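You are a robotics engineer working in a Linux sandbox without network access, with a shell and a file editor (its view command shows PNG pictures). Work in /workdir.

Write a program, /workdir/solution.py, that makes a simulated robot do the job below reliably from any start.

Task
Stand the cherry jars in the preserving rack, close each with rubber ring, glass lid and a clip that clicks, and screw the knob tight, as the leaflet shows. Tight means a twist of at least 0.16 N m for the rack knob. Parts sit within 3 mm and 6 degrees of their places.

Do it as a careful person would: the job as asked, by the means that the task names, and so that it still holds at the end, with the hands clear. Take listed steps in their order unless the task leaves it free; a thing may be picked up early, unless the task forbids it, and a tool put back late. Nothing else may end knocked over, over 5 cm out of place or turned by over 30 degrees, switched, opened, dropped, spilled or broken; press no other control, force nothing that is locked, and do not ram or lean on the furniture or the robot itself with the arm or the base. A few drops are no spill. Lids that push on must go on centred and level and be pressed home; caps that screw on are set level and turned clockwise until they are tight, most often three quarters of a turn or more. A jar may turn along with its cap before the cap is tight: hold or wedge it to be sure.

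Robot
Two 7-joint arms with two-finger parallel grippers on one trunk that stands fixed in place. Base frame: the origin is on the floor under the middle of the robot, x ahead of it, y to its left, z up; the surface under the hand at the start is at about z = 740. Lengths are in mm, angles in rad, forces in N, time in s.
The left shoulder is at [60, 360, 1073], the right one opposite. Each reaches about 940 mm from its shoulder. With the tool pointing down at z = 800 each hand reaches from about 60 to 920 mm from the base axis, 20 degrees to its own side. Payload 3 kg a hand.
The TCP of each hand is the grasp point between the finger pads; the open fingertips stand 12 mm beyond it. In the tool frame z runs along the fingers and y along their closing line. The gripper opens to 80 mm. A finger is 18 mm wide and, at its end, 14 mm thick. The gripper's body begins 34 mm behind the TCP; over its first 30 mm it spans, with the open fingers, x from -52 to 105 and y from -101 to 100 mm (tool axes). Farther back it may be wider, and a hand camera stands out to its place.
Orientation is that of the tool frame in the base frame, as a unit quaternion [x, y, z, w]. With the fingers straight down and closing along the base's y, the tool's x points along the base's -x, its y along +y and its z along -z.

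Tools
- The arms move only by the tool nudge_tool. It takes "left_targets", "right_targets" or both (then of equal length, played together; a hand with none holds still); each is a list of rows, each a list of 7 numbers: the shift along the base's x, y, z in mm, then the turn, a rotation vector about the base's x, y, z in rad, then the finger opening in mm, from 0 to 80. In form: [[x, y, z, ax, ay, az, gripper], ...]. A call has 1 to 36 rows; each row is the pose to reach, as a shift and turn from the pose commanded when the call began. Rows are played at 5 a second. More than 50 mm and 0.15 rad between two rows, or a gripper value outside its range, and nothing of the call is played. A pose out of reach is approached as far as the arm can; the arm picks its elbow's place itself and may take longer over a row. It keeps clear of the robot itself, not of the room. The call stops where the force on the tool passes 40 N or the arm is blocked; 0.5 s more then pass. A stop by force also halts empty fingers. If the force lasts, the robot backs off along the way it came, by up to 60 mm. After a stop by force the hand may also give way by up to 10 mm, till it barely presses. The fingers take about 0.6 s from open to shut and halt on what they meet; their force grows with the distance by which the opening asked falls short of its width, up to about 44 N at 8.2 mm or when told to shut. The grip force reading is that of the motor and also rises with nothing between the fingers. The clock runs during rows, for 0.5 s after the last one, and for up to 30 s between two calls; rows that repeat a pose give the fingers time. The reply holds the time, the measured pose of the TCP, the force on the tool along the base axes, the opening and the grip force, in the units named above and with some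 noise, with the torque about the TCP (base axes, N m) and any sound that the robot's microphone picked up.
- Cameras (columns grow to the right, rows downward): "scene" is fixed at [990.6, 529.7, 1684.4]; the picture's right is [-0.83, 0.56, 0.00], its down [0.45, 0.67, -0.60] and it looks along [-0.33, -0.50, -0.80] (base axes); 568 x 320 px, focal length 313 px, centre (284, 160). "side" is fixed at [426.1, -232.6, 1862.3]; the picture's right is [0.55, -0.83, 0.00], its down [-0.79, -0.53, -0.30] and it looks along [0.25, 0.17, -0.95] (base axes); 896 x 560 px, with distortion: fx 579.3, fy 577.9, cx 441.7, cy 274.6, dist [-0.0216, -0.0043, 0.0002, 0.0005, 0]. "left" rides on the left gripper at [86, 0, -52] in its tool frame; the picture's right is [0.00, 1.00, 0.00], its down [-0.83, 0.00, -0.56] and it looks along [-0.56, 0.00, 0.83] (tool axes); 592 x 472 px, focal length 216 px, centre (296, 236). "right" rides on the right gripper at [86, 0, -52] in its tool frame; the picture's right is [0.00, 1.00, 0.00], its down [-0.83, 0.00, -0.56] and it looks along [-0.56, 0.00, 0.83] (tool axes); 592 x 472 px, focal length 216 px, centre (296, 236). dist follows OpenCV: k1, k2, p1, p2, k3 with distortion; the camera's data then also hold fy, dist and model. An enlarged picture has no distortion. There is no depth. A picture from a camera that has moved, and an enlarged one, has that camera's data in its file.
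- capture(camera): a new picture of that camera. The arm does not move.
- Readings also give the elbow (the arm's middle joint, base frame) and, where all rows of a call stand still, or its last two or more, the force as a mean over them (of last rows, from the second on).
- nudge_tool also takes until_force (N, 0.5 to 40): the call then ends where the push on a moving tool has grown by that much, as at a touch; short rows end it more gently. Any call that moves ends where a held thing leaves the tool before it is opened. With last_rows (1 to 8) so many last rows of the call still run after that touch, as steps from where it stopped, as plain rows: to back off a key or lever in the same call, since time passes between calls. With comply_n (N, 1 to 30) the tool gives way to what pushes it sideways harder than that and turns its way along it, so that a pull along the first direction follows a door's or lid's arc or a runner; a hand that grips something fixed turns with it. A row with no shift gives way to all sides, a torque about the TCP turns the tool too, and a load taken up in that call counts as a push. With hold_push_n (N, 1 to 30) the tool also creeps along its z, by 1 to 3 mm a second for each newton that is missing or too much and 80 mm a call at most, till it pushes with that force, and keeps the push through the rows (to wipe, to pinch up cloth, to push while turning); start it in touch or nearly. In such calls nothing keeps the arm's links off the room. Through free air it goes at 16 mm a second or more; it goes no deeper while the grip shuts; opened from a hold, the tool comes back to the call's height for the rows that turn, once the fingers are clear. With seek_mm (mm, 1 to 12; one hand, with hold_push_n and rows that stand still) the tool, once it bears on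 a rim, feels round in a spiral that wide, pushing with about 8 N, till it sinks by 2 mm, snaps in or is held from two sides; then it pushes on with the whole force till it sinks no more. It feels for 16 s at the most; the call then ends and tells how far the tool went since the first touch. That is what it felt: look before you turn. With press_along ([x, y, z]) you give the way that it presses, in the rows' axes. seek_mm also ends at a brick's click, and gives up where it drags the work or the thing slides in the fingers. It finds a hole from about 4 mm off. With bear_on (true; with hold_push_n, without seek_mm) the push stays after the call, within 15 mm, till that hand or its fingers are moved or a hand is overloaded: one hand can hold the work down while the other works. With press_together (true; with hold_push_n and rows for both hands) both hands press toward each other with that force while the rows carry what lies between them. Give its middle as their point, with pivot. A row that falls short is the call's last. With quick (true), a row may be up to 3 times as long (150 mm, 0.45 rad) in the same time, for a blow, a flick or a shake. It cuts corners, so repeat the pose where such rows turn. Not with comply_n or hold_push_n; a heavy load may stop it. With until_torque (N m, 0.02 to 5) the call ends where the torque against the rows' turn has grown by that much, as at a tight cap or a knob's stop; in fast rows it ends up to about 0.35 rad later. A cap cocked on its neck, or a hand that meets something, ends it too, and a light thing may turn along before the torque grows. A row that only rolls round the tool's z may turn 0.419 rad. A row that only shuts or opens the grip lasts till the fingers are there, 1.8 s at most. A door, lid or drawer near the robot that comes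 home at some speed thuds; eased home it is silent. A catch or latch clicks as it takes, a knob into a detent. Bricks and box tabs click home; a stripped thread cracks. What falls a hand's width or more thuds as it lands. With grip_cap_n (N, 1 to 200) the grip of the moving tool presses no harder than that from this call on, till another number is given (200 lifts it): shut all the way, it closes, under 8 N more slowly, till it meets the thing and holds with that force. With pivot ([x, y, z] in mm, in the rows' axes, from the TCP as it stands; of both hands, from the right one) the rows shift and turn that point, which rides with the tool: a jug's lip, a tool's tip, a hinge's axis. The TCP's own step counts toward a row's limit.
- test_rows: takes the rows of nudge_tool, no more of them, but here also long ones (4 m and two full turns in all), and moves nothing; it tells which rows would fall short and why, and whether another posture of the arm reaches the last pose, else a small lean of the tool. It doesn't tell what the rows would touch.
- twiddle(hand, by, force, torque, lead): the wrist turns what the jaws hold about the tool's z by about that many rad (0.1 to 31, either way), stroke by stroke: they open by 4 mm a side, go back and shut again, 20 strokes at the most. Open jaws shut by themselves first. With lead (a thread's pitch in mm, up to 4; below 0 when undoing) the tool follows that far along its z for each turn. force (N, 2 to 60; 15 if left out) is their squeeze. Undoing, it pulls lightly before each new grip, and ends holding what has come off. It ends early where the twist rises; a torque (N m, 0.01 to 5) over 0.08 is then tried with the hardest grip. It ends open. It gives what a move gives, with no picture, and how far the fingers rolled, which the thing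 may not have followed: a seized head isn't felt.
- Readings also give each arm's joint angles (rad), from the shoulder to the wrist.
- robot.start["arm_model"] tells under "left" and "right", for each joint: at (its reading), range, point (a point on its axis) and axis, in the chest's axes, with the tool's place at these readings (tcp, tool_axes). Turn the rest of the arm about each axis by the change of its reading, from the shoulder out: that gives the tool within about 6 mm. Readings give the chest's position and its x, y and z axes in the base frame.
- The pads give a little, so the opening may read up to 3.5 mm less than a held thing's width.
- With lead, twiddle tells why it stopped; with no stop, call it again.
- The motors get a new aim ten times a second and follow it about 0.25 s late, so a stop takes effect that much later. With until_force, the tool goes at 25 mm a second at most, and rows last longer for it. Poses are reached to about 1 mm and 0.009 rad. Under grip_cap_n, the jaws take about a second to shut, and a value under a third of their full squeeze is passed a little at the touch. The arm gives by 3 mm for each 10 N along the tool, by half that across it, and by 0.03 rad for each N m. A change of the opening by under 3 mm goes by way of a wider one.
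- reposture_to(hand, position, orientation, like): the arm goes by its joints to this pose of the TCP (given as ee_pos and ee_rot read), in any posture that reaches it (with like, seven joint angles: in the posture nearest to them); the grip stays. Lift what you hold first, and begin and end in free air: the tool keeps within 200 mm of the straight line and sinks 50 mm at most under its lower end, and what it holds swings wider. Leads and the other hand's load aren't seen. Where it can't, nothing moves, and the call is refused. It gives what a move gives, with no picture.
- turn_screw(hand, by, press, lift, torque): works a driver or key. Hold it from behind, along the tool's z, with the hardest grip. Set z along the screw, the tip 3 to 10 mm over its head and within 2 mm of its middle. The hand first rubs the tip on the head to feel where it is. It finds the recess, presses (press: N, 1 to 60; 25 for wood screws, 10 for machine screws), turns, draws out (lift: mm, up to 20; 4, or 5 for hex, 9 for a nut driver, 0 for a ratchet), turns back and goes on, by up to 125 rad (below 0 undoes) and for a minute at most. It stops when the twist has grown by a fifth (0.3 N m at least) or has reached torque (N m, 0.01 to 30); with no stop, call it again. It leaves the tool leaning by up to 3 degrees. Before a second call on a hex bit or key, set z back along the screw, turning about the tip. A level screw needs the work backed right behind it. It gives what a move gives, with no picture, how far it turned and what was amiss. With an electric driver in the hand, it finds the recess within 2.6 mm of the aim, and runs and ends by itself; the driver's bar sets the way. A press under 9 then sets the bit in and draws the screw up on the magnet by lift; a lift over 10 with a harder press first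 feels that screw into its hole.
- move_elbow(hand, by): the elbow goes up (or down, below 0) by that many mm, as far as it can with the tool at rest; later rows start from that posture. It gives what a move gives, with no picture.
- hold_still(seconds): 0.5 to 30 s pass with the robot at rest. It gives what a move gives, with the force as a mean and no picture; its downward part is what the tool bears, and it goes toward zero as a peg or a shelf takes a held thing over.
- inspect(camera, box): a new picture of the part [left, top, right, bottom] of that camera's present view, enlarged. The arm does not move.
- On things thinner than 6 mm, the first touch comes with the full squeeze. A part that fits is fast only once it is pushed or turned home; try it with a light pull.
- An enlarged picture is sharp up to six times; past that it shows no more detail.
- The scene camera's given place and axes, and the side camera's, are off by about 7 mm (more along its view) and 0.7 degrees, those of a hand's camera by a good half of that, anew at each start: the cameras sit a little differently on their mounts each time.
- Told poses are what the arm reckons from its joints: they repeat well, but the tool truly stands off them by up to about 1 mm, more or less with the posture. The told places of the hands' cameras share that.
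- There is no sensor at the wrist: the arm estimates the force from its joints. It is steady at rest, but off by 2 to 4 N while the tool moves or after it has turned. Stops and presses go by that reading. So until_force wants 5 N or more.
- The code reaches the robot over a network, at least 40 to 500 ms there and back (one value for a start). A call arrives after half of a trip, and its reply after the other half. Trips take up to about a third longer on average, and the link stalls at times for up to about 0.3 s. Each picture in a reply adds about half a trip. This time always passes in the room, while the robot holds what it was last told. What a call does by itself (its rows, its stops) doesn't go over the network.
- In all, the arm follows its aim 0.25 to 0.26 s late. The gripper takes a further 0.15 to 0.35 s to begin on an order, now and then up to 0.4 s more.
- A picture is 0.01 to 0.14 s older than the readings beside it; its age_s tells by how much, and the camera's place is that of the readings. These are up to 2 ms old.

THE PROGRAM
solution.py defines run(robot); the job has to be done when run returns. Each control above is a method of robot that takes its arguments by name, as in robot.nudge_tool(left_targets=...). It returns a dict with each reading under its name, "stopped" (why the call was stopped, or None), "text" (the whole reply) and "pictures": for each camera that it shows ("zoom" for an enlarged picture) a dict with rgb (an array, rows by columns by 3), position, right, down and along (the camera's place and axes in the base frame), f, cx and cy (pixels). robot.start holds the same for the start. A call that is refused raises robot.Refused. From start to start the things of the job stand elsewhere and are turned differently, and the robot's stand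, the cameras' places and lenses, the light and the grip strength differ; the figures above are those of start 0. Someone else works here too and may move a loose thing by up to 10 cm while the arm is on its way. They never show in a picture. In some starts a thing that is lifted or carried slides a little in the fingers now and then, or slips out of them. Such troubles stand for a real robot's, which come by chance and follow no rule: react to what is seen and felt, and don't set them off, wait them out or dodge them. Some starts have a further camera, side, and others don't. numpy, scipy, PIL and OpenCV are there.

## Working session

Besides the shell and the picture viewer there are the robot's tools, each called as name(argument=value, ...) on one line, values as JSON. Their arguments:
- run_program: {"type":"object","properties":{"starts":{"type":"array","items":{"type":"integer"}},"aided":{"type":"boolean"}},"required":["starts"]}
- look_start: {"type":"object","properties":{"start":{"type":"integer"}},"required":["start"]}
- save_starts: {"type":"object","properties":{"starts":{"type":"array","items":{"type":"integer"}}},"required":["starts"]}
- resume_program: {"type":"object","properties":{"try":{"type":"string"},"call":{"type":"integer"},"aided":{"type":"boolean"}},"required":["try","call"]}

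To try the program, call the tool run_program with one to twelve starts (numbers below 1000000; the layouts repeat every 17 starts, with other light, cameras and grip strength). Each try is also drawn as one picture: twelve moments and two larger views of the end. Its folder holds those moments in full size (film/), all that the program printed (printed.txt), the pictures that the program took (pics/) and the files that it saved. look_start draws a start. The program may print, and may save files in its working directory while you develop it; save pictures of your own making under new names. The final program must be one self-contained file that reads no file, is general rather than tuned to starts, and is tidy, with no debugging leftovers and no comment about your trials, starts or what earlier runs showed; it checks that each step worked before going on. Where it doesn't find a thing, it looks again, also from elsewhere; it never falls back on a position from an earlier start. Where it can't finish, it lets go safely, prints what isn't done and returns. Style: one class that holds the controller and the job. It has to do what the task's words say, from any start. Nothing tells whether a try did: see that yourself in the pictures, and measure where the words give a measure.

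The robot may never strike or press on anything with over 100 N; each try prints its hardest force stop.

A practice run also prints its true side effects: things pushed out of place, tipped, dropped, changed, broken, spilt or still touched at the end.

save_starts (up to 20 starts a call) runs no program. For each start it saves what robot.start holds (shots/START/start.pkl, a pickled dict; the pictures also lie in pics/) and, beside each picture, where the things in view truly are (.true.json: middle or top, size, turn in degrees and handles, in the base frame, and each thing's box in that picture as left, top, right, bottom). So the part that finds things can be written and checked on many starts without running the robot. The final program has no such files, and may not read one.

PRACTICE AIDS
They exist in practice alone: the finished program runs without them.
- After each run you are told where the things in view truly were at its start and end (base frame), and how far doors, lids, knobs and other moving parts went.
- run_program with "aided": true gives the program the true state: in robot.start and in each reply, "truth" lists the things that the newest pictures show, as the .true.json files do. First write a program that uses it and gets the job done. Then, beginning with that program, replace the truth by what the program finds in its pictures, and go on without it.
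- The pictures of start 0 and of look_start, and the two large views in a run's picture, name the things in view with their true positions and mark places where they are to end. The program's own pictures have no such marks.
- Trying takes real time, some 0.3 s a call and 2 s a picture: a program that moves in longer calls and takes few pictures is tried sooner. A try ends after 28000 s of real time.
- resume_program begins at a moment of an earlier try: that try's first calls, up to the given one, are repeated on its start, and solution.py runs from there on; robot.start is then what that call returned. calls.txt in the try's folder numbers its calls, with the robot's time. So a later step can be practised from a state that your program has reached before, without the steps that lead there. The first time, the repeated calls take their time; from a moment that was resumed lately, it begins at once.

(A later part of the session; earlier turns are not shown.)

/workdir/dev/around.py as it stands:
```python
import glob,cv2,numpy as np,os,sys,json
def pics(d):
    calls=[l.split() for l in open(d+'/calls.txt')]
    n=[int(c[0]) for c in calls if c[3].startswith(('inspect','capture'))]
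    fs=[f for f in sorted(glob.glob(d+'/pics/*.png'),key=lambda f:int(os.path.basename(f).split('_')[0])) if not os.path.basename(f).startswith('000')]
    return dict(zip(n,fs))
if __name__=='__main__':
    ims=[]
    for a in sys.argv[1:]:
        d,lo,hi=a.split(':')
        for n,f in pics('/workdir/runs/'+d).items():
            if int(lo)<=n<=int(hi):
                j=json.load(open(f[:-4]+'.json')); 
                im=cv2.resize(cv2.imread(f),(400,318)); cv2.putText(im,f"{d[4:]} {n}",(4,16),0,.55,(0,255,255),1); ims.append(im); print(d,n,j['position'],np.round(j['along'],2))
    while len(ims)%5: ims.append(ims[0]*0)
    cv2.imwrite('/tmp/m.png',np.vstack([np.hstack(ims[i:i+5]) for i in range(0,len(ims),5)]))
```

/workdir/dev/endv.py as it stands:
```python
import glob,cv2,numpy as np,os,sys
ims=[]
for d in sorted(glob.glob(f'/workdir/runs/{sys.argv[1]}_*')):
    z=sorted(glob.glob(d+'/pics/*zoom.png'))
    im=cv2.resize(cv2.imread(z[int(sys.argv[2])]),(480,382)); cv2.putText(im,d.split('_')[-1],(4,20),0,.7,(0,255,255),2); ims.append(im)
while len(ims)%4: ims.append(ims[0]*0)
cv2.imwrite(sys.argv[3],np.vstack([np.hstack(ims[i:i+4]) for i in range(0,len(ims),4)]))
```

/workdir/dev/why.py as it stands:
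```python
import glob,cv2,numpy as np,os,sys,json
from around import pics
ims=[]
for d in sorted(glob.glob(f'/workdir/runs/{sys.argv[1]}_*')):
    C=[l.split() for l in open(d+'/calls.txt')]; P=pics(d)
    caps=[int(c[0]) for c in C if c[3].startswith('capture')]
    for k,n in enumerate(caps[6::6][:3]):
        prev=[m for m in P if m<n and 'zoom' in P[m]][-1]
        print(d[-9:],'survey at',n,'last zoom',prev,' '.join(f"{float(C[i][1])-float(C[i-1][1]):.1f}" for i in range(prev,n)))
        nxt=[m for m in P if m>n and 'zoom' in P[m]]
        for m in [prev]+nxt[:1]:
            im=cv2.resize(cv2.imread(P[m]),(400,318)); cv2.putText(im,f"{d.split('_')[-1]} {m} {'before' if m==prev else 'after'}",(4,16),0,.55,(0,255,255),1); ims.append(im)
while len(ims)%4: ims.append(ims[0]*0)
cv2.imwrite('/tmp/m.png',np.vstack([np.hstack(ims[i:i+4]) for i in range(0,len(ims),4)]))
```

run_program(starts=[99991,1234,4321,8642,13579,24681,31415,42424,67890,86420,271828,777777])

```text
start 99991: the program ran to its end; ended at 1149 s after 394 calls; force stops 0; side effects: none; picture: runs/037_start99991/film.png
truly, at the start (base frame, mm): preserving rack middle [534.0, 23.0, 813.0], turned 15.0 degrees; small cherry jar middle [349.0, 170.0, 780.0], turned -74.0 degrees; rubber jar ring middle [371.0, -232.0, 757.0], turned -9.0 degrees; glass jar lid middle [650.0, -162.0, 746.0], turned -55.0 degrees; small cherry jar middle [650.0, 208.0, 780.0], turned -101.0 degrees; rubber jar ring middle [372.0, -305.0, 757.0], turned 11.0 degrees; glass jar lid middle [495.0, -194.0, 746.0], turned 87.0 degrees; small cherry jar middle [340.0, 76.0, 780.0], turned 68.0 degrees; rubber jar ring middle [374.0, -380.0, 757.0], turned 6.0 degrees; glass jar lid middle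 [607.0, -282.0, 746.0], turned 180.0 degrees; small cherry jar middle [471.0, 340.0, 780.0], turned -164.0 degrees; rubber jar ring middle [375.0, -457.0, 757.0], turned -14.0 degrees; glass jar lid middle [473.0, -388.0, 746.0], turned -113.0 degrees; spring clip middle [446.0, 182.0, 761.0], turned -159.0 degrees; spring clip middle [472.0, 252.0, 761.0], turned -54.0 degrees; spring clip middle [339.0, 474.0, 761.0], turned 120.0 degrees
truly, at the end (base frame, mm): preserving rack middle [533.0, 23.0, 813.0], turned 15.0 degrees; small cherry jar middle [477.0, 56.0, 784.0], turned -119.0 degrees; rubber jar ring middle [482.0, 55.0, 817.0], turned -17.0 degrees; glass jar lid middle [501.0, -34.0, 825.0], turned -60.0 degrees; small cherry jar middle [590.0, -11.0, 784.0], turned -166.0 degrees; rubber jar ring middle [503.0, -31.0, 817.0], turned 49.0 degrees; glass jar lid middle [477.0, 56.0, 825.0], turned 53.0 degrees; small cherry jar middle [500.0, -33.0, 784.0], turned 134.0 degrees; rubber jar ring middle [570.0, 81.0, 817.0], turned 47.0 degrees; glass jar lid middle [589.0, -11.0, 825.0], turned 171.0 degrees; small cherry jar middle [566.0, 78.0, 784.0], turned 100.0 degrees; rubber jar ring middle [585.0, -9.0, 817.0], turned 158.0 degrees; glass jar lid middle [567.0, 78.0, 825.0], turned -100.0 degrees; spring clip middle [477.0, 56.0, 826.0], turned -75.0 degrees; spring clip middle [500.0, -33.0, 826.0], turned -75.0 degrees; spring clip middle [590.0, -11.0, 826.0], turned 105.0 degrees

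start 1234: the program ran to its end; ended at 1029 s after 390 calls; force stops 0; side effects: none; picture: runs/037_start1234/film.png
truly, at the start (base frame, mm): preserving rack middle [618.0, -150.0, 813.0], turned -90.0 degrees; small cherry jar middle [527.0, 232.0, 780.0], turned -180.0 degrees; rubber jar ring middle [474.0, -334.0, 757.0], turned 1.0 degrees; glass jar lid middle [640.0, -603.0, 746.0], turned -113.0 degrees; small cherry jar middle [650.0, 89.0, 780.0], turned 177.0 degrees; rubber jar ring middle [488.0, -406.0, 757.0], turned 21.0 degrees; glass jar lid middle [777.0, -223.0, 746.0], turned -4.0 degrees; small cherry jar middle [781.0, -108.0, 780.0], turned -75.0 degrees; rubber jar ring middle [502.0, -481.0, 757.0], turned 16.0 degrees; glass jar lid middle [442.0, -177.0, 746.0], turned -41.0 degrees; small cherry jar middle [736.0, 17.0, 780.0], turned 176.0 degrees; rubber jar ring middle [516.0, -556.0, 757.0], turned -4.0 degrees; glass jar lid middle [808.0, -517.0, 746.0], turned 97.0 degrees; spring clip middle [453.0, 7.0, 761.0], turned 94.0 degrees; spring clip middle [522.0, -18.0, 761.0], turned -166.0 degrees; spring clip middle [473.0, 354.0, 761.0], turned -115.0 degrees
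truly, at the end (base frame, mm): preserving rack middle [618.0, -150.0, 813.0], turned -90.0 degrees; small cherry jar middle [664.0, -104.0, 784.0], turned -138.0 degrees; rubber jar ring middle [661.0, -102.0, 817.0], turned 147.0 degrees; glass jar lid middle [663.0, -198.0, 825.0], turned -94.0 degrees; small cherry jar middle [572.0, -196.0, 784.0], turned 167.0 degrees; rubber jar ring middle [577.0, -193.0, 817.0], turned 33.0 degrees; glass jar lid middle [665.0, -103.0, 825.0], turned 6.0 degrees; small cherry jar middle [663.0, -197.0, 784.0], turned -65.0 degrees; rubber jar ring middle [569.0, -107.0, 817.0], turned -150.0 degrees; glass jar lid middle [572.0, -105.0, 825.0], turned -70.0 degrees; small cherry jar middle [573.0, -104.0, 784.0], turned 146.0 degrees; rubber jar ring middle [659.0, -194.0, 817.0], turned 144.0 degrees; glass jar lid middle [573.0, -196.0, 825.0], turned 108.0 degrees; spring clip middle [663.0, -197.0, 826.0], turned 91.0 degrees; spring clip middle [573.0, -104.0, 826.0], turned -89.0 degrees; spring clip middle [664.0, -104.0, 826.0], turned -89.0 degrees

start 4321: the program ran to its end; ended at 1085 s after 385 calls; force stops 0; side effects: none; picture: runs/037_start4321/film.png
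truly, at the start (base frame, mm): preserving rack middle [581.0, 3.0, 813.0], turned -93.0 degrees; small cherry jar middle [527.0, 186.0, 780.0], turned 39.0 degrees; rubber jar ring middle [424.0, -135.0, 757.0], turned -10.0 degrees; glass jar lid middle [574.0, -285.0, 746.0], turned 85.0 degrees; small cherry jar middle [679.0, 221.0, 780.0], turned -164.0 degrees; rubber jar ring middle [423.0, -208.0, 757.0], turned 10.0 degrees; glass jar lid middle [754.0, -146.0, 746.0], turned -10.0 degrees; small cherry jar middle [741.0, 27.0, 780.0], turned 60.0 degrees; rubber jar ring middle [423.0, -284.0, 757.0], turned 5.0 degrees; glass jar lid middle [519.0, -444.0, 746.0], turned -27.0 degrees; small cherry jar middle [411.0, 502.0, 780.0], turned 56.0 degrees; rubber jar ring middle [422.0, -360.0, 757.0], turned -15.0 degrees; glass jar lid middle [716.0, -259.0, 746.0], turned -38.0 degrees; spring clip middle [386.0, 20.0, 761.0], turned -92.0 degrees; spring clip middle [447.0, 185.0, 761.0], turned -101.0 degrees; spring clip middle [702.0, 384.0, 761.0], turned -18.0 degrees
truly, at the end (base frame, mm): preserving rack middle [581.0, 3.0, 813.0], turned -93.0 degrees; small cherry jar middle [538.0, 53.0, 784.0], turned 55.0 degrees; rubber jar ring middle [537.0, -44.0, 817.0], turned -33.0 degrees; glass jar lid middle [538.0, 53.0, 825.0], turned 72.0 degrees; small cherry jar middle [625.0, -45.0, 784.0], turned 112.0 degrees; rubber jar ring middle [629.0, -43.0, 817.0], turned 31.0 degrees; glass jar lid middle [533.0, -41.0, 825.0], turned -32.0 degrees; small cherry jar middle [533.0, -40.0, 784.0], turned 86.0 degrees; rubber jar ring middle [542.0, 56.0, 817.0], turned 28.0 degrees; glass jar lid middle [631.0, 47.0, 825.0], turned -18.0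 degrees; small cherry jar middle [631.0, 47.0, 784.0], turned 32.0 degrees; rubber jar ring middle [627.0, 50.0, 817.0], turned 141.0 degrees; glass jar lid middle [625.0, -46.0, 825.0], turned -50.0 degrees; spring clip middle [533.0, -40.0, 826.0], turned -92.0 degrees; spring clip middle [538.0, 53.0, 826.0], turned -92.0 degrees; spring clip middle [625.0, -45.0, 826.0], turned -92.0 degrees

start 8642: the program ran to its end; ended at 1024 s after 359 calls; force stops 0; side effects: none; picture: runs/037_start8642/film.png
truly, at the start (base frame, mm): preserving rack middle [695.0, -104.0, 813.0], turned -90.0 degrees; small cherry jar middle [468.0, -97.0, 780.0], turned -72.0 degrees; rubber jar ring middle [498.0, -231.0, 757.0], turned -20.0 degrees; glass jar lid middle [653.0, -414.0, 746.0], turned -53.0 degrees; small cherry jar middle [566.0, 157.0, 780.0], turned 158.0 degrees; rubber jar ring middle [486.0, -303.0, 757.0], turned 0.0 degrees; glass jar lid middle [695.0, -574.0, 746.0], turned 148.0 degrees; small cherry jar middle [726.0, 157.0, 780.0], turned -111.0 degrees; rubber jar ring middle [473.0, -377.0, 757.0], turned -5.0 degrees; glass jar lid middle [771.0, -264.0, 746.0], turned -150.0 degrees; small cherry jar middle [620.0, 66.0, 780.0], turned 24.0 degrees; rubber jar ring middle [460.0, -453.0, 757.0], turned -25.0 degrees; glass jar lid middle [470.0, -604.0, 746.0], turned -83.0 degrees; spring clip middle [444.0, 107.0, 761.0], turned 115.0 degrees; spring clip middle [629.0, 256.0, 761.0], turned -78.0 degrees; spring clip middle [552.0, 240.0, 761.0], turned 146.0 degrees
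truly, at the end (base frame, mm): preserving rack middle [694.0, -105.0, 813.0], turned -90.0 degrees; small cherry jar middle [740.0, -59.0, 784.0], turned -101.0 degrees; rubber jar ring middle [652.0, -61.0, 817.0], turned -33.0 degrees; glass jar lid middle [648.0, -151.0, 825.0], turned -9.0 degrees; small cherry jar middle [741.0, -150.0, 784.0], turned 167.0 degrees; rubber jar ring middle [652.0, -148.0, 817.0], turned 33.0 degrees; glass jar lid middle [741.0, -151.0, 825.0], turned 167.0 degrees; small cherry jar middle [648.0, -151.0, 784.0], turned -91.0 degrees; rubber jar ring middle [745.0, -149.0, 817.0], turned 29.0 degrees; glass jar lid middle [648.0, -59.0, 825.0], turned -120.0 degrees; small cherry jar middle [649.0, -59.0, 784.0], turned 54.0 degrees; rubber jar ring middle [737.0, -56.0, 817.0], turned 149.0 degrees; glass jar lid middle [740.0, -60.0, 825.0], turned -56.0 degrees; spring clip middle [740.0, -59.0, 826.0], turned 89.0 degrees; spring clip middle [649.0, -59.0, 826.0], turned -91.0 degrees; spring clip middle [648.0, -151.0, 826.0], turned 89.0 degrees

start 13579: the program ran to its end; ended at 1158 s after 386 calls; force stops 0; side effects: none; picture: runs/037_start13579/film.png
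truly, at the start (base frame, mm): preserving rack middle [673.0, -14.0, 813.0], turned -92.0 degrees; small cherry jar middle [749.0, 201.0, 780.0], turned -64.0 degrees; rubber jar ring middle [547.0, -203.0, 757.0], turned -16.0 degrees; glass jar lid middle [660.0, -275.0, 746.0], turned 63.0 degrees; small cherry jar middle [701.0, 321.0, 780.0], turned 150.0 degrees; rubber jar ring middle [539.0, -276.0, 757.0], turned 4.0 degrees; glass jar lid middle [751.0, -218.0, 746.0], turned -66.0 degrees; small cherry jar middle [653.0, 151.0, 780.0], turned -53.0 degrees; rubber jar ring middle [532.0, -351.0, 757.0], turned -1.0 degrees; glass jar lid middle [649.0, -166.0, 746.0], turned -91.0 degrees; small cherry jar middle [543.0, 189.0, 780.0], turned 91.0 degrees; rubber jar ring middle [524.0, -427.0, 757.0], turned -21.0 degrees; glass jar lid middle [787.0, -399.0, 746.0], turned 14.0 degrees; spring clip middle [584.0, 318.0, 761.0], turned 14.0 degrees; spring clip middle [500.0, 114.0, 761.0], turned 46.0 degrees; spring clip middle [501.0, 39.0, 761.0], turned 170.0 degrees
truly, at the end (base frame, mm): preserving rack middle [673.0, -14.0, 813.0], turned -92.0 degrees; small cherry jar middle [718.0, -62.0, 784.0], turned -136.0 degrees; rubber jar ring middle [630.0, -62.0, 817.0], turned -37.0 degrees; glass jar lid middle [721.0, 31.0, 825.0], turned 51.0 degrees; small cherry jar middle [721.0, 30.0, 784.0], turned 158.0 degrees; rubber jar ring middle [723.0, -60.0, 817.0], turned 32.0 degrees; glass jar lid middle [719.0, -63.0, 825.0], turned -78.0 degrees; small cherry jar middle [629.0, 33.0, 784.0], turned -35.0 degrees; rubber jar ring middle [725.0, 33.0, 817.0], turned 28.0 degrees; glass jar lid middle [626.0, -60.0, 825.0], turned -153.0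 degrees; small cherry jar middle [626.0, -59.0, 784.0], turned 69.0 degrees; rubber jar ring middle [626.0, 36.0, 817.0], turned 143.0 degrees; glass jar lid middle [629.0, 33.0, 825.0], turned 12.0 degrees; spring clip middle [718.0, -62.0, 826.0], turned 87.0 degrees; spring clip middle [629.0, 33.0, 826.0], turned 87.0 degrees; spring clip middle [626.0, -59.0, 826.0], turned 88.0 degrees

start 24681: the program ran to its end; ended at 1102 s after 391 calls; force stops 0; side effects: none; picture: runs/037_start24681/film.png
truly, at the start (base frame, mm): preserving rack middle [534.0, 23.0, 813.0], turned 15.0 degrees; small cherry jar middle [349.0, 170.0, 780.0], turned -74.0 degrees; rubber jar ring middle [371.0, -232.0, 757.0], turned -9.0 degrees; glass jar lid middle [650.0, -162.0, 746.0], turned -55.0 degrees; small cherry jar middle [650.0, 208.0, 780.0], turned -101.0 degrees; rubber jar ring middle [372.0, -305.0, 757.0], turned 11.0 degrees; glass jar lid middle [495.0, -194.0, 746.0], turned 87.0 degrees; small cherry jar middle [340.0, 75.0, 780.0], turned 68.0 degrees; rubber jar ring middle [374.0, -380.0, 757.0], turned 6.0 degrees; glass jar lid middle [607.0, -282.0, 746.0], turned 180.0 degrees; small cherry jar middle [471.0, 340.0, 780.0], turned -164.0 degrees; rubber jar ring middle [375.0, -457.0, 757.0], turned -14.0 degrees; glass jar lid middle [473.0, -388.0, 746.0], turned -113.0 degrees; spring clip middle [446.0, 181.0, 761.0], turned -159.0 degrees; spring clip middle [472.0, 252.0, 761.0], turned -54.0 degrees; spring clip middle [339.0, 474.0, 761.0], turned 120.0 degrees
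truly, at the end (base frame, mm): preserving rack middle [534.0, 23.0, 813.0], turned 15.0 degrees; small cherry jar middle [477.0, 55.0, 784.0], turned -120.0 degrees; rubber jar ring middle [481.0, 54.0, 817.0], turned -17.0 degrees; glass jar lid middle [591.0, -9.0, 825.0], turned -59.0 degrees; small cherry jar middle [590.0, -9.0, 784.0], turned -167.0 degrees; rubber jar ring middle [505.0, -28.0, 817.0], turned 50.0 degrees; glass jar lid middle [477.0, 55.0, 825.0], turned 52.0 degrees; small cherry jar middle [501.0, -32.0, 784.0], turned 133.0 degrees; rubber jar ring middle [570.0, 82.0, 817.0], turned 48.0 degrees; glass jar lid middle [567.0, 78.0, 825.0], turned 175.0 degrees; small cherry jar middle [567.0, 79.0, 784.0], turned 91.0 degrees; rubber jar ring middle [587.0, -7.0, 817.0], turned 160.0 degrees; glass jar lid middle [502.0, -32.0, 825.0], turned -79.0 degrees; spring clip middle [501.0, -32.0, 826.0], turned -75.0 degrees; spring clip middle [477.0, 55.0, 826.0], turned -75.0 degrees; spring clip middle [590.0, -9.0, 826.0], turned 105.0 degrees

start 31415: the program ran to its end; ended at 1166 s after 420 calls; force stops 0; side effects: none; picture: runs/037_start31415/film.png
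truly, at the start (base frame, mm): preserving rack middle [668.0, -50.0, 813.0], turned -90.0 degrees; small cherry jar middle [699.0, 162.0, 780.0], turned -128.0 degrees; rubber jar ring middle [557.0, -283.0, 757.0], turned -15.0 degrees; glass jar lid middle [697.0, -232.0, 746.0], turned -50.0 degrees; small cherry jar middle [830.0, 38.0, 780.0], turned -64.0 degrees; rubber jar ring middle [551.0, -356.0, 757.0], turned 5.0 degrees; glass jar lid middle [823.0, -153.0, 746.0], turned -146.0 degrees; small cherry jar middle [658.0, 352.0, 780.0], turned -155.0 degrees; rubber jar ring middle [545.0, -431.0, 757.0], turned 0.0 degrees; glass jar lid middle [722.0, -333.0, 746.0], turned -177.0 degrees; small cherry jar middle [516.0, 53.0, 780.0], turned -21.0 degrees; rubber jar ring middle [538.0, -507.0, 757.0], turned -20.0 degrees; glass jar lid middle [665.0, -523.0, 746.0], turned 2.0 degrees; spring clip middle [569.0, 208.0, 761.0], turned 61.0 degrees; spring clip middle [792.0, 154.0, 761.0], turned 162.0 degrees; spring clip middle [880.0, 177.0, 761.0], turned 58.0 degrees
truly, at the end (base frame, mm): preserving rack middle [668.0, -50.0, 813.0], turned -90.0 degrees; small cherry jar middle [623.0, -4.0, 784.0], turned -108.0 degrees; rubber jar ring middle [619.0, -1.0, 817.0], turned 146.0 degrees; glass jar lid middle [623.0, -96.0, 825.0], turned -65.0 degrees; small cherry jar middle [623.0, -97.0, 784.0], turned -135.0 degrees; rubber jar ring middle [719.0, -2.0, 817.0], turned 33.0 degrees; glass jar lid middle [622.0, -3.0, 825.0], turned -157.0 degrees; small cherry jar middle [715.0, -5.0, 784.0], turned 113.0 degrees; rubber jar ring middle [627.0, -94.0, 817.0], turned 32.0 degrees; glass jar lid middle [715.0, -6.0, 825.0], turned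 -168.0 degrees; small cherry jar middle [715.0, -96.0, 784.0], turned -60.0 degrees; rubber jar ring middle [711.0, -94.0, 817.0], turned 144.0 degrees; glass jar lid middle [715.0, -96.0, 825.0], turned 23.0 degrees; spring clip middle [715.0, -96.0, 826.0], turned 89.0 degrees; spring clip middle [623.0, -4.0, 826.0], turned 90.0 degrees; spring clip middle [623.0, -97.0, 826.0], turned 90.0 degrees

start 42424: the program ran to its end; ended at 1052 s after 402 calls; force stops 0; side effects: none; picture: runs/037_start42424/film.png
truly, at the start (base frame, mm): preserving rack middle [681.0, -92.0, 813.0], turned -91.0 degrees; small cherry jar middle [617.0, 272.0, 780.0], turned 26.0 degrees; rubber jar ring middle [568.0, -278.0, 757.0], turned -6.0 degrees; glass jar lid middle [832.0, -407.0, 746.0], turned 95.0 degrees; small cherry jar middle [700.0, 145.0, 780.0], turned -169.0 degrees; rubber jar ring middle [572.0, -351.0, 757.0], turned 14.0 degrees; glass jar lid middle [834.0, -180.0, 746.0], turned 90.0 degrees; small cherry jar middle [872.0, 133.0, 780.0], turned -56.0 degrees; rubber jar ring middle [577.0, -426.0, 757.0], turned 9.0 degrees; glass jar lid middle [729.0, -296.0, 746.0], turned -80.0 degrees; small cherry jar middle [518.0, -152.0, 780.0], turned 132.0 degrees; rubber jar ring middle [582.0, -503.0, 757.0], turned -11.0 degrees; glass jar lid middle [815.0, -571.0, 746.0], turned -160.0 degrees; spring clip middle [683.0, 64.0, 761.0], turned 17.0 degrees; spring clip middle [517.0, 135.0, 761.0], turned -114.0 degrees; spring clip middle [522.0, 301.0, 761.0], turned -178.0 degrees
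truly, at the end (base frame, mm): preserving rack middle [682.0, -92.0, 813.0], turned -91.0 degrees; small cherry jar middle [729.0, -48.0, 784.0], turned -55.0 degrees; rubber jar ring middle [632.0, -135.0, 817.0], turned 147.0 degrees; glass jar lid middle [730.0, -48.0, 825.0], turned 94.0 degrees; small cherry jar middle [637.0, -45.0, 784.0], turned -140.0 degrees; rubber jar ring middle [733.0, -46.0, 817.0], turned 34.0 degrees; glass jar lid middle [637.0, -45.0, 825.0], turned 90.0 degrees; small cherry jar middle [635.0, -138.0, 784.0], turned -38.0 degrees; rubber jar ring middle [641.0, -42.0, 817.0], turned 31.0 degrees; glass jar lid middle [727.0, -139.0, 825.0], turned -90.0 degrees; small cherry jar middle [727.0, -139.0, 784.0], turned 111.0 degrees; rubber jar ring middle [724.0, -135.0, 817.0], turned 143.0 degrees; glass jar lid middle [636.0, -137.0, 825.0], turned -140.0 degrees; spring clip middle [637.0, -45.0, 826.0], turned 90.0 degrees; spring clip middle [727.0, -139.0, 826.0], turned -90.0 degrees; spring clip middle [635.0, -138.0, 826.0], turned -90.0 degrees

start 67890: the program ran to its end; ended at 1209 s after 420 calls; force stops 0; side effects: none; picture: runs/037_start67890/film.png
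truly, at the start (base frame, mm): preserving rack middle [681.0, -92.0, 813.0], turned -91.0 degrees; small cherry jar middle [617.0, 272.0, 780.0], turned 26.0 degrees; rubber jar ring middle [568.0, -278.0, 757.0], turned -6.0 degrees; glass jar lid middle [832.0, -407.0, 746.0], turned 95.0 degrees; small cherry jar middle [700.0, 145.0, 780.0], turned -169.0 degrees; rubber jar ring middle [572.0, -351.0, 757.0], turned 14.0 degrees; glass jar lid middle [834.0, -180.0, 746.0], turned 90.0 degrees; small cherry jar middle [872.0, 133.0, 780.0], turned -56.0 degrees; rubber jar ring middle [577.0, -426.0, 757.0], turned 9.0 degrees; glass jar lid middle [729.0, -296.0, 746.0], turned -80.0 degrees; small cherry jar middle [518.0, -152.0, 780.0], turned 132.0 degrees; rubber jar ring middle [582.0, -503.0, 757.0], turned -11.0 degrees; glass jar lid middle [815.0, -571.0, 746.0], turned -160.0 degrees; spring clip middle [683.0, 64.0, 761.0], turned 17.0 degrees; spring clip middle [517.0, 135.0, 761.0], turned -114.0 degrees; spring clip middle [522.0, 301.0, 761.0], turned -178.0 degrees
truly, at the end (base frame, mm): preserving rack middle [681.0, -92.0, 813.0], turned -91.0 degrees; small cherry jar middle [728.0, -48.0, 784.0], turned -54.0 degrees; rubber jar ring middle [632.0, -135.0, 817.0], turned 146.0 degrees; glass jar lid middle [728.0, -49.0, 825.0], turned 95.0 degrees; small cherry jar middle [636.0, -45.0, 784.0], turned -140.0 degrees; rubber jar ring middle [732.0, -46.0, 817.0], turned 34.0 degrees; glass jar lid middle [636.0, -137.0, 825.0], turned 151.0 degrees; small cherry jar middle [635.0, -137.0, 784.0], turned -37.0 degrees; rubber jar ring middle [641.0, -43.0, 817.0], turned 30.0 degrees; glass jar lid middle [727.0, -138.0, 825.0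], turned -90.0 degrees; small cherry jar middle [726.0, -138.0, 784.0], turned 110.0 degrees; rubber jar ring middle [724.0, -135.0, 817.0], turned 143.0 degrees; glass jar lid middle [637.0, -44.0, 825.0], turned -140.0 degrees; spring clip middle [636.0, -45.0, 826.0], turned 89.0 degrees; spring clip middle [726.0, -138.0, 826.0], turned -91.0 degrees; spring clip middle [635.0, -137.0, 826.0], turned -91.0 degrees

start 86420: the program ran to its end; ended at 1312 s after 494 calls; force stops 0; side effects: none; picture: runs/037_start86420/film.png
truly, at the start (base frame, mm): preserving rack middle [681.0, -92.0, 813.0], turned -91.0 degrees; small cherry jar middle [617.0, 272.0, 780.0], turned 26.0 degrees; rubber jar ring middle [568.0, -278.0, 757.0], turned -6.0 degrees; glass jar lid middle [832.0, -407.0, 746.0], turned 95.0 degrees; small cherry jar middle [700.0, 145.0, 780.0], turned -169.0 degrees; rubber jar ring middle [572.0, -351.0, 757.0], turned 14.0 degrees; glass jar lid middle [834.0, -180.0, 746.0], turned 90.0 degrees; small cherry jar middle [872.0, 133.0, 780.0], turned -56.0 degrees; rubber jar ring middle [577.0, -426.0, 757.0], turned 9.0 degrees; glass jar lid middle [729.0, -296.0, 746.0], turned -80.0 degrees; small cherry jar middle [518.0, -152.0, 780.0], turned 132.0 degrees; rubber jar ring middle [582.0, -503.0, 757.0], turned -11.0 degrees; glass jar lid middle [815.0, -571.0, 746.0], turned -160.0 degrees; spring clip middle [683.0, 64.0, 761.0], turned 17.0 degrees; spring clip middle [517.0, 135.0, 761.0], turned -114.0 degrees; spring clip middle [522.0, 301.0, 761.0], turned -178.0 degrees
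truly, at the end (base frame, mm): preserving rack middle [682.0, -92.0, 813.0], turned -91.0 degrees; small cherry jar middle [729.0, -47.0, 784.0], turned -55.0 degrees; rubber jar ring middle [632.0, -135.0, 817.0], turned 149.0 degrees; glass jar lid middle [729.0, -46.0, 825.0], turned 95.0 degrees; small cherry jar middle [637.0, -45.0, 784.0], turned -141.0 degrees; rubber jar ring middle [733.0, -44.0, 817.0], turned 34.0 degrees; glass jar lid middle [638.0, -45.0, 825.0], turned 90.0 degrees; small cherry jar middle [635.0, -137.0, 784.0], turned -35.0 degrees; rubber jar ring middle [642.0, -43.0, 817.0], turned 31.0 degrees; glass jar lid middle [728.0, -138.0, 825.0], turned -90.0 degrees; small cherry jar middle [727.0, -139.0, 784.0], turned 111.0 degrees; rubber jar ring middle [724.0, -136.0, 817.0], turned 150.0 degrees; glass jar lid middle [636.0, -137.0, 825.0], turned -138.0 degrees; spring clip middle [637.0, -45.0, 826.0], turned 89.0 degrees; spring clip middle [727.0, -139.0, 826.0], turned -90.0 degrees; spring clip middle [635.0, -137.0, 826.0], turned -90.0 degrees

start 271828: the program ran to its end; ended at 888 s after 357 calls; force stops 0; side effects: none; picture: runs/037_start271828/film.png
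truly, at the start (base frame, mm): preserving rack middle [495.0, 69.0, 813.0], turned -82.0 degrees; small cherry jar middle [614.0, 337.0, 780.0], turned 97.0 degrees; rubber jar ring middle [377.0, -125.0, 757.0], turned -9.0 degrees; glass jar lid middle [632.0, -153.0, 746.0], turned 15.0 degrees; small cherry jar middle [715.0, 289.0, 780.0], turned 98.0 degrees; rubber jar ring middle [379.0, -198.0, 757.0], turned 11.0 degrees; glass jar lid middle [523.0, -361.0, 746.0], turned 30.0 degrees; small cherry jar middle [445.0, 257.0, 780.0], turned -120.0 degrees; rubber jar ring middle [380.0, -274.0, 757.0], turned 6.0 degrees; glass jar lid middle [684.0, 21.0, 746.0], turned -110.0 degrees; small cherry jar middle [668.0, 179.0, 780.0], turned -159.0 degrees; rubber jar ring middle [382.0, -350.0, 757.0], turned -14.0 degrees; glass jar lid middle [513.0, -135.0, 746.0], turned -136.0 degrees; spring clip middle [381.0, 451.0, 761.0], turned 97.0 degrees; spring clip middle [424.0, 349.0, 761.0], turned 91.0 degrees; spring clip middle [341.0, 252.0, 761.0], turned 128.0 degrees
truly, at the end (base frame, mm): preserving rack middle [496.0, 69.0, 813.0], turned -82.0 degrees; small cherry jar middle [548.0, 30.0, 784.0], turned 106.0 degrees; rubber jar ring middle [553.0, 28.0, 817.0], turned -25.0 degrees; glass jar lid middle [535.0, 120.0, 825.0], turned 3.0 degrees; small cherry jar middle [535.0, 120.0, 784.0], turned 6.0 degrees; rubber jar ring middle [461.0, 20.0, 817.0], turned 41.0 degrees; glass jar lid middle [548.0, 30.0, 825.0], turned 38.0 degrees; small cherry jar middle [444.0, 107.0, 784.0], turned -93.0 degrees; rubber jar ring middle [539.0, 123.0, 817.0], turned 41.0 degrees; glass jar lid middle [443.0, 106.0, 825.0], turned -131.0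 degrees; small cherry jar middle [457.0, 17.0, 784.0], turned -131.0 degrees; rubber jar ring middle [448.0, 105.0, 817.0], turned -27.0 degrees; glass jar lid middle [457.0, 17.0, 825.0], turned -157.0 degrees; spring clip middle [535.0, 120.0, 826.0], turned 98.0 degrees; spring clip middle [548.0, 30.0, 826.0], turned 99.0 degrees; spring clip middle [444.0, 107.0, 826.0], turned 99.0 degrees

start 777777: the program ran to its end; ended at 1109 s after 393 calls; force stops 0; side effects: none; picture: runs/037_start777777/film.png
truly, at the start (base frame, mm): preserving rack middle [618.0, -150.0, 813.0], turned -90.0 degrees; small cherry jar middle [527.0, 232.0, 780.0], turned -180.0 degrees; rubber jar ring middle [474.0, -334.0, 757.0], turned 1.0 degrees; glass jar lid middle [640.0, -603.0, 746.0], turned -113.0 degrees; small cherry jar middle [650.0, 89.0, 780.0], turned 177.0 degrees; rubber jar ring middle [488.0, -406.0, 757.0], turned 21.0 degrees; glass jar lid middle [777.0, -223.0, 746.0], turned -4.0 degrees; small cherry jar middle [781.0, -108.0, 780.0], turned -75.0 degrees; rubber jar ring middle [502.0, -480.0, 757.0], turned 16.0 degrees; glass jar lid middle [442.0, -177.0, 746.0], turned -41.0 degrees; small cherry jar middle [736.0, 18.0, 780.0], turned 176.0 degrees; rubber jar ring middle [516.0, -556.0, 757.0], turned -4.0 degrees; glass jar lid middle [808.0, -517.0, 746.0], turned 97.0 degrees; spring clip middle [453.0, 7.0, 761.0], turned 94.0 degrees; spring clip middle [522.0, -18.0, 761.0], turned -166.0 degrees; spring clip middle [473.0, 354.0, 761.0], turned -115.0 degrees
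truly, at the end (base frame, mm): preserving rack middle [618.0, -150.0, 813.0], turned -90.0 degrees; small cherry jar middle [663.0, -104.0, 784.0], turned -140.0 degrees; rubber jar ring middle [659.0, -101.0, 817.0], turned 145.0 degrees; glass jar lid middle [663.0, -195.0, 825.0], turned -94.0 degrees; small cherry jar middle [572.0, -196.0, 784.0], turned 168.0 degrees; rubber jar ring middle [575.0, -194.0, 817.0], turned 32.0 degrees; glass jar lid middle [663.0, -104.0, 825.0], turned -35.0 degrees; small cherry jar middle [664.0, -195.0, 784.0], turned -65.0 degrees; rubber jar ring middle [569.0, -106.0, 817.0], turned -152.0 degrees; glass jar lid middle [571.0, -197.0, 825.0], turned 74.0 degrees; small cherry jar middle [573.0, -105.0, 784.0], turned 146.0 degrees; rubber jar ring middle [660.0, -193.0, 817.0], turned 153.0 degrees; glass jar lid middle [572.0, -104.0, 825.0], turned 106.0 degrees; spring clip middle [664.0, -195.0, 826.0], turned 90.0 degrees; spring clip middle [573.0, -105.0, 826.0], turned -90.0 degrees; spring clip middle [663.0, -104.0, 826.0], turned -90.0 degrees
```

```bash
cd /workdir/dev; for d in ../runs/037_*; do echo ${d##*start} caps $(grep -c capture $d/calls.txt) tw $(grep -c twiddle $d/calls.txt) printed $(wc -c < $d/printed.txt); done; python3 endv.py 037 -1 /tmp/e1.png; python3 why.py 037; ls ../runs/037_start1234/film; python3 - <<'E'
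import cv2,glob,numpy as np
ims=[]
for d in sorted(glob.glob('/workdir/runs/037_*')):
    im=cv2.imread(d+'/film.png'); c=cv2.resize(im[600:1000,0:640],(640,400)); cv2.putText(c,d.split('start')[1],(4,16),0,.6,(0,255,255),2)
    f=sorted(glob.glob(d+'/film/*.png'))[-1]; g=cv2.imread(f); h,w=g.shape[:2]
    g=cv2.resize(g[int(.25*h):int(.95*h),int(.35*w):int(.85*w)],(480,380),interpolation=cv2.INTER_CUBIC); cv2.putText(g,d.split('start')[1],(4,16),0,.6,(0,255,255),2); ims.append(g)
cv2.imwrite('/tmp/e2.png',np.vstack([np.hstack(ims[i:i+4]) for i in range(0,12,4)]))
E
```

```text
1234 caps 12 tw 3 printed 0
13579 caps 6 tw 3 printed 0
24681 caps 12 tw 3 printed 0
271828 caps 6 tw 3 printed 0
31415 caps 12 tw 3 printed 0
42424 caps 6 tw 3 printed 0
4321 caps 6 tw 3 printed 0
67890 caps 12 tw 3 printed 0
777777 caps 12 tw 3 printed 0
8642 caps 6 tw 3 printed 0
86420 caps 12 tw 3 printed 0
99991 caps 12 tw 3 printed 0
start1234 survey at 209 last zoom 206 2.3 2.6 0.1
tart24681 survey at 246 last zoom 243 2.5 2.2 0.3
tart31415 survey at 246 last zoom 243 2.5 2.7 0.2
tart67890 survey at 32 last zoom 29 2.8 3.3 0.3
art777777 survey at 251 last zoom 248 2.5 2.6 0.3
tart86420 survey at 396 last zoom 387 2.7 1.0 2.8 2.3 2.4 1.0 1.4 2.6 0.1
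tart99991 survey at 229 last zoom 226 2.6 2.2 0.3
00_0s.png
01_33s.png
02_89s.png
03_128s.png
04_170s.png
05_243s.png
06_302s.png
07_420s.png
08_536s.png
09_744s.png
10_903s.png
11_1029s.png
```

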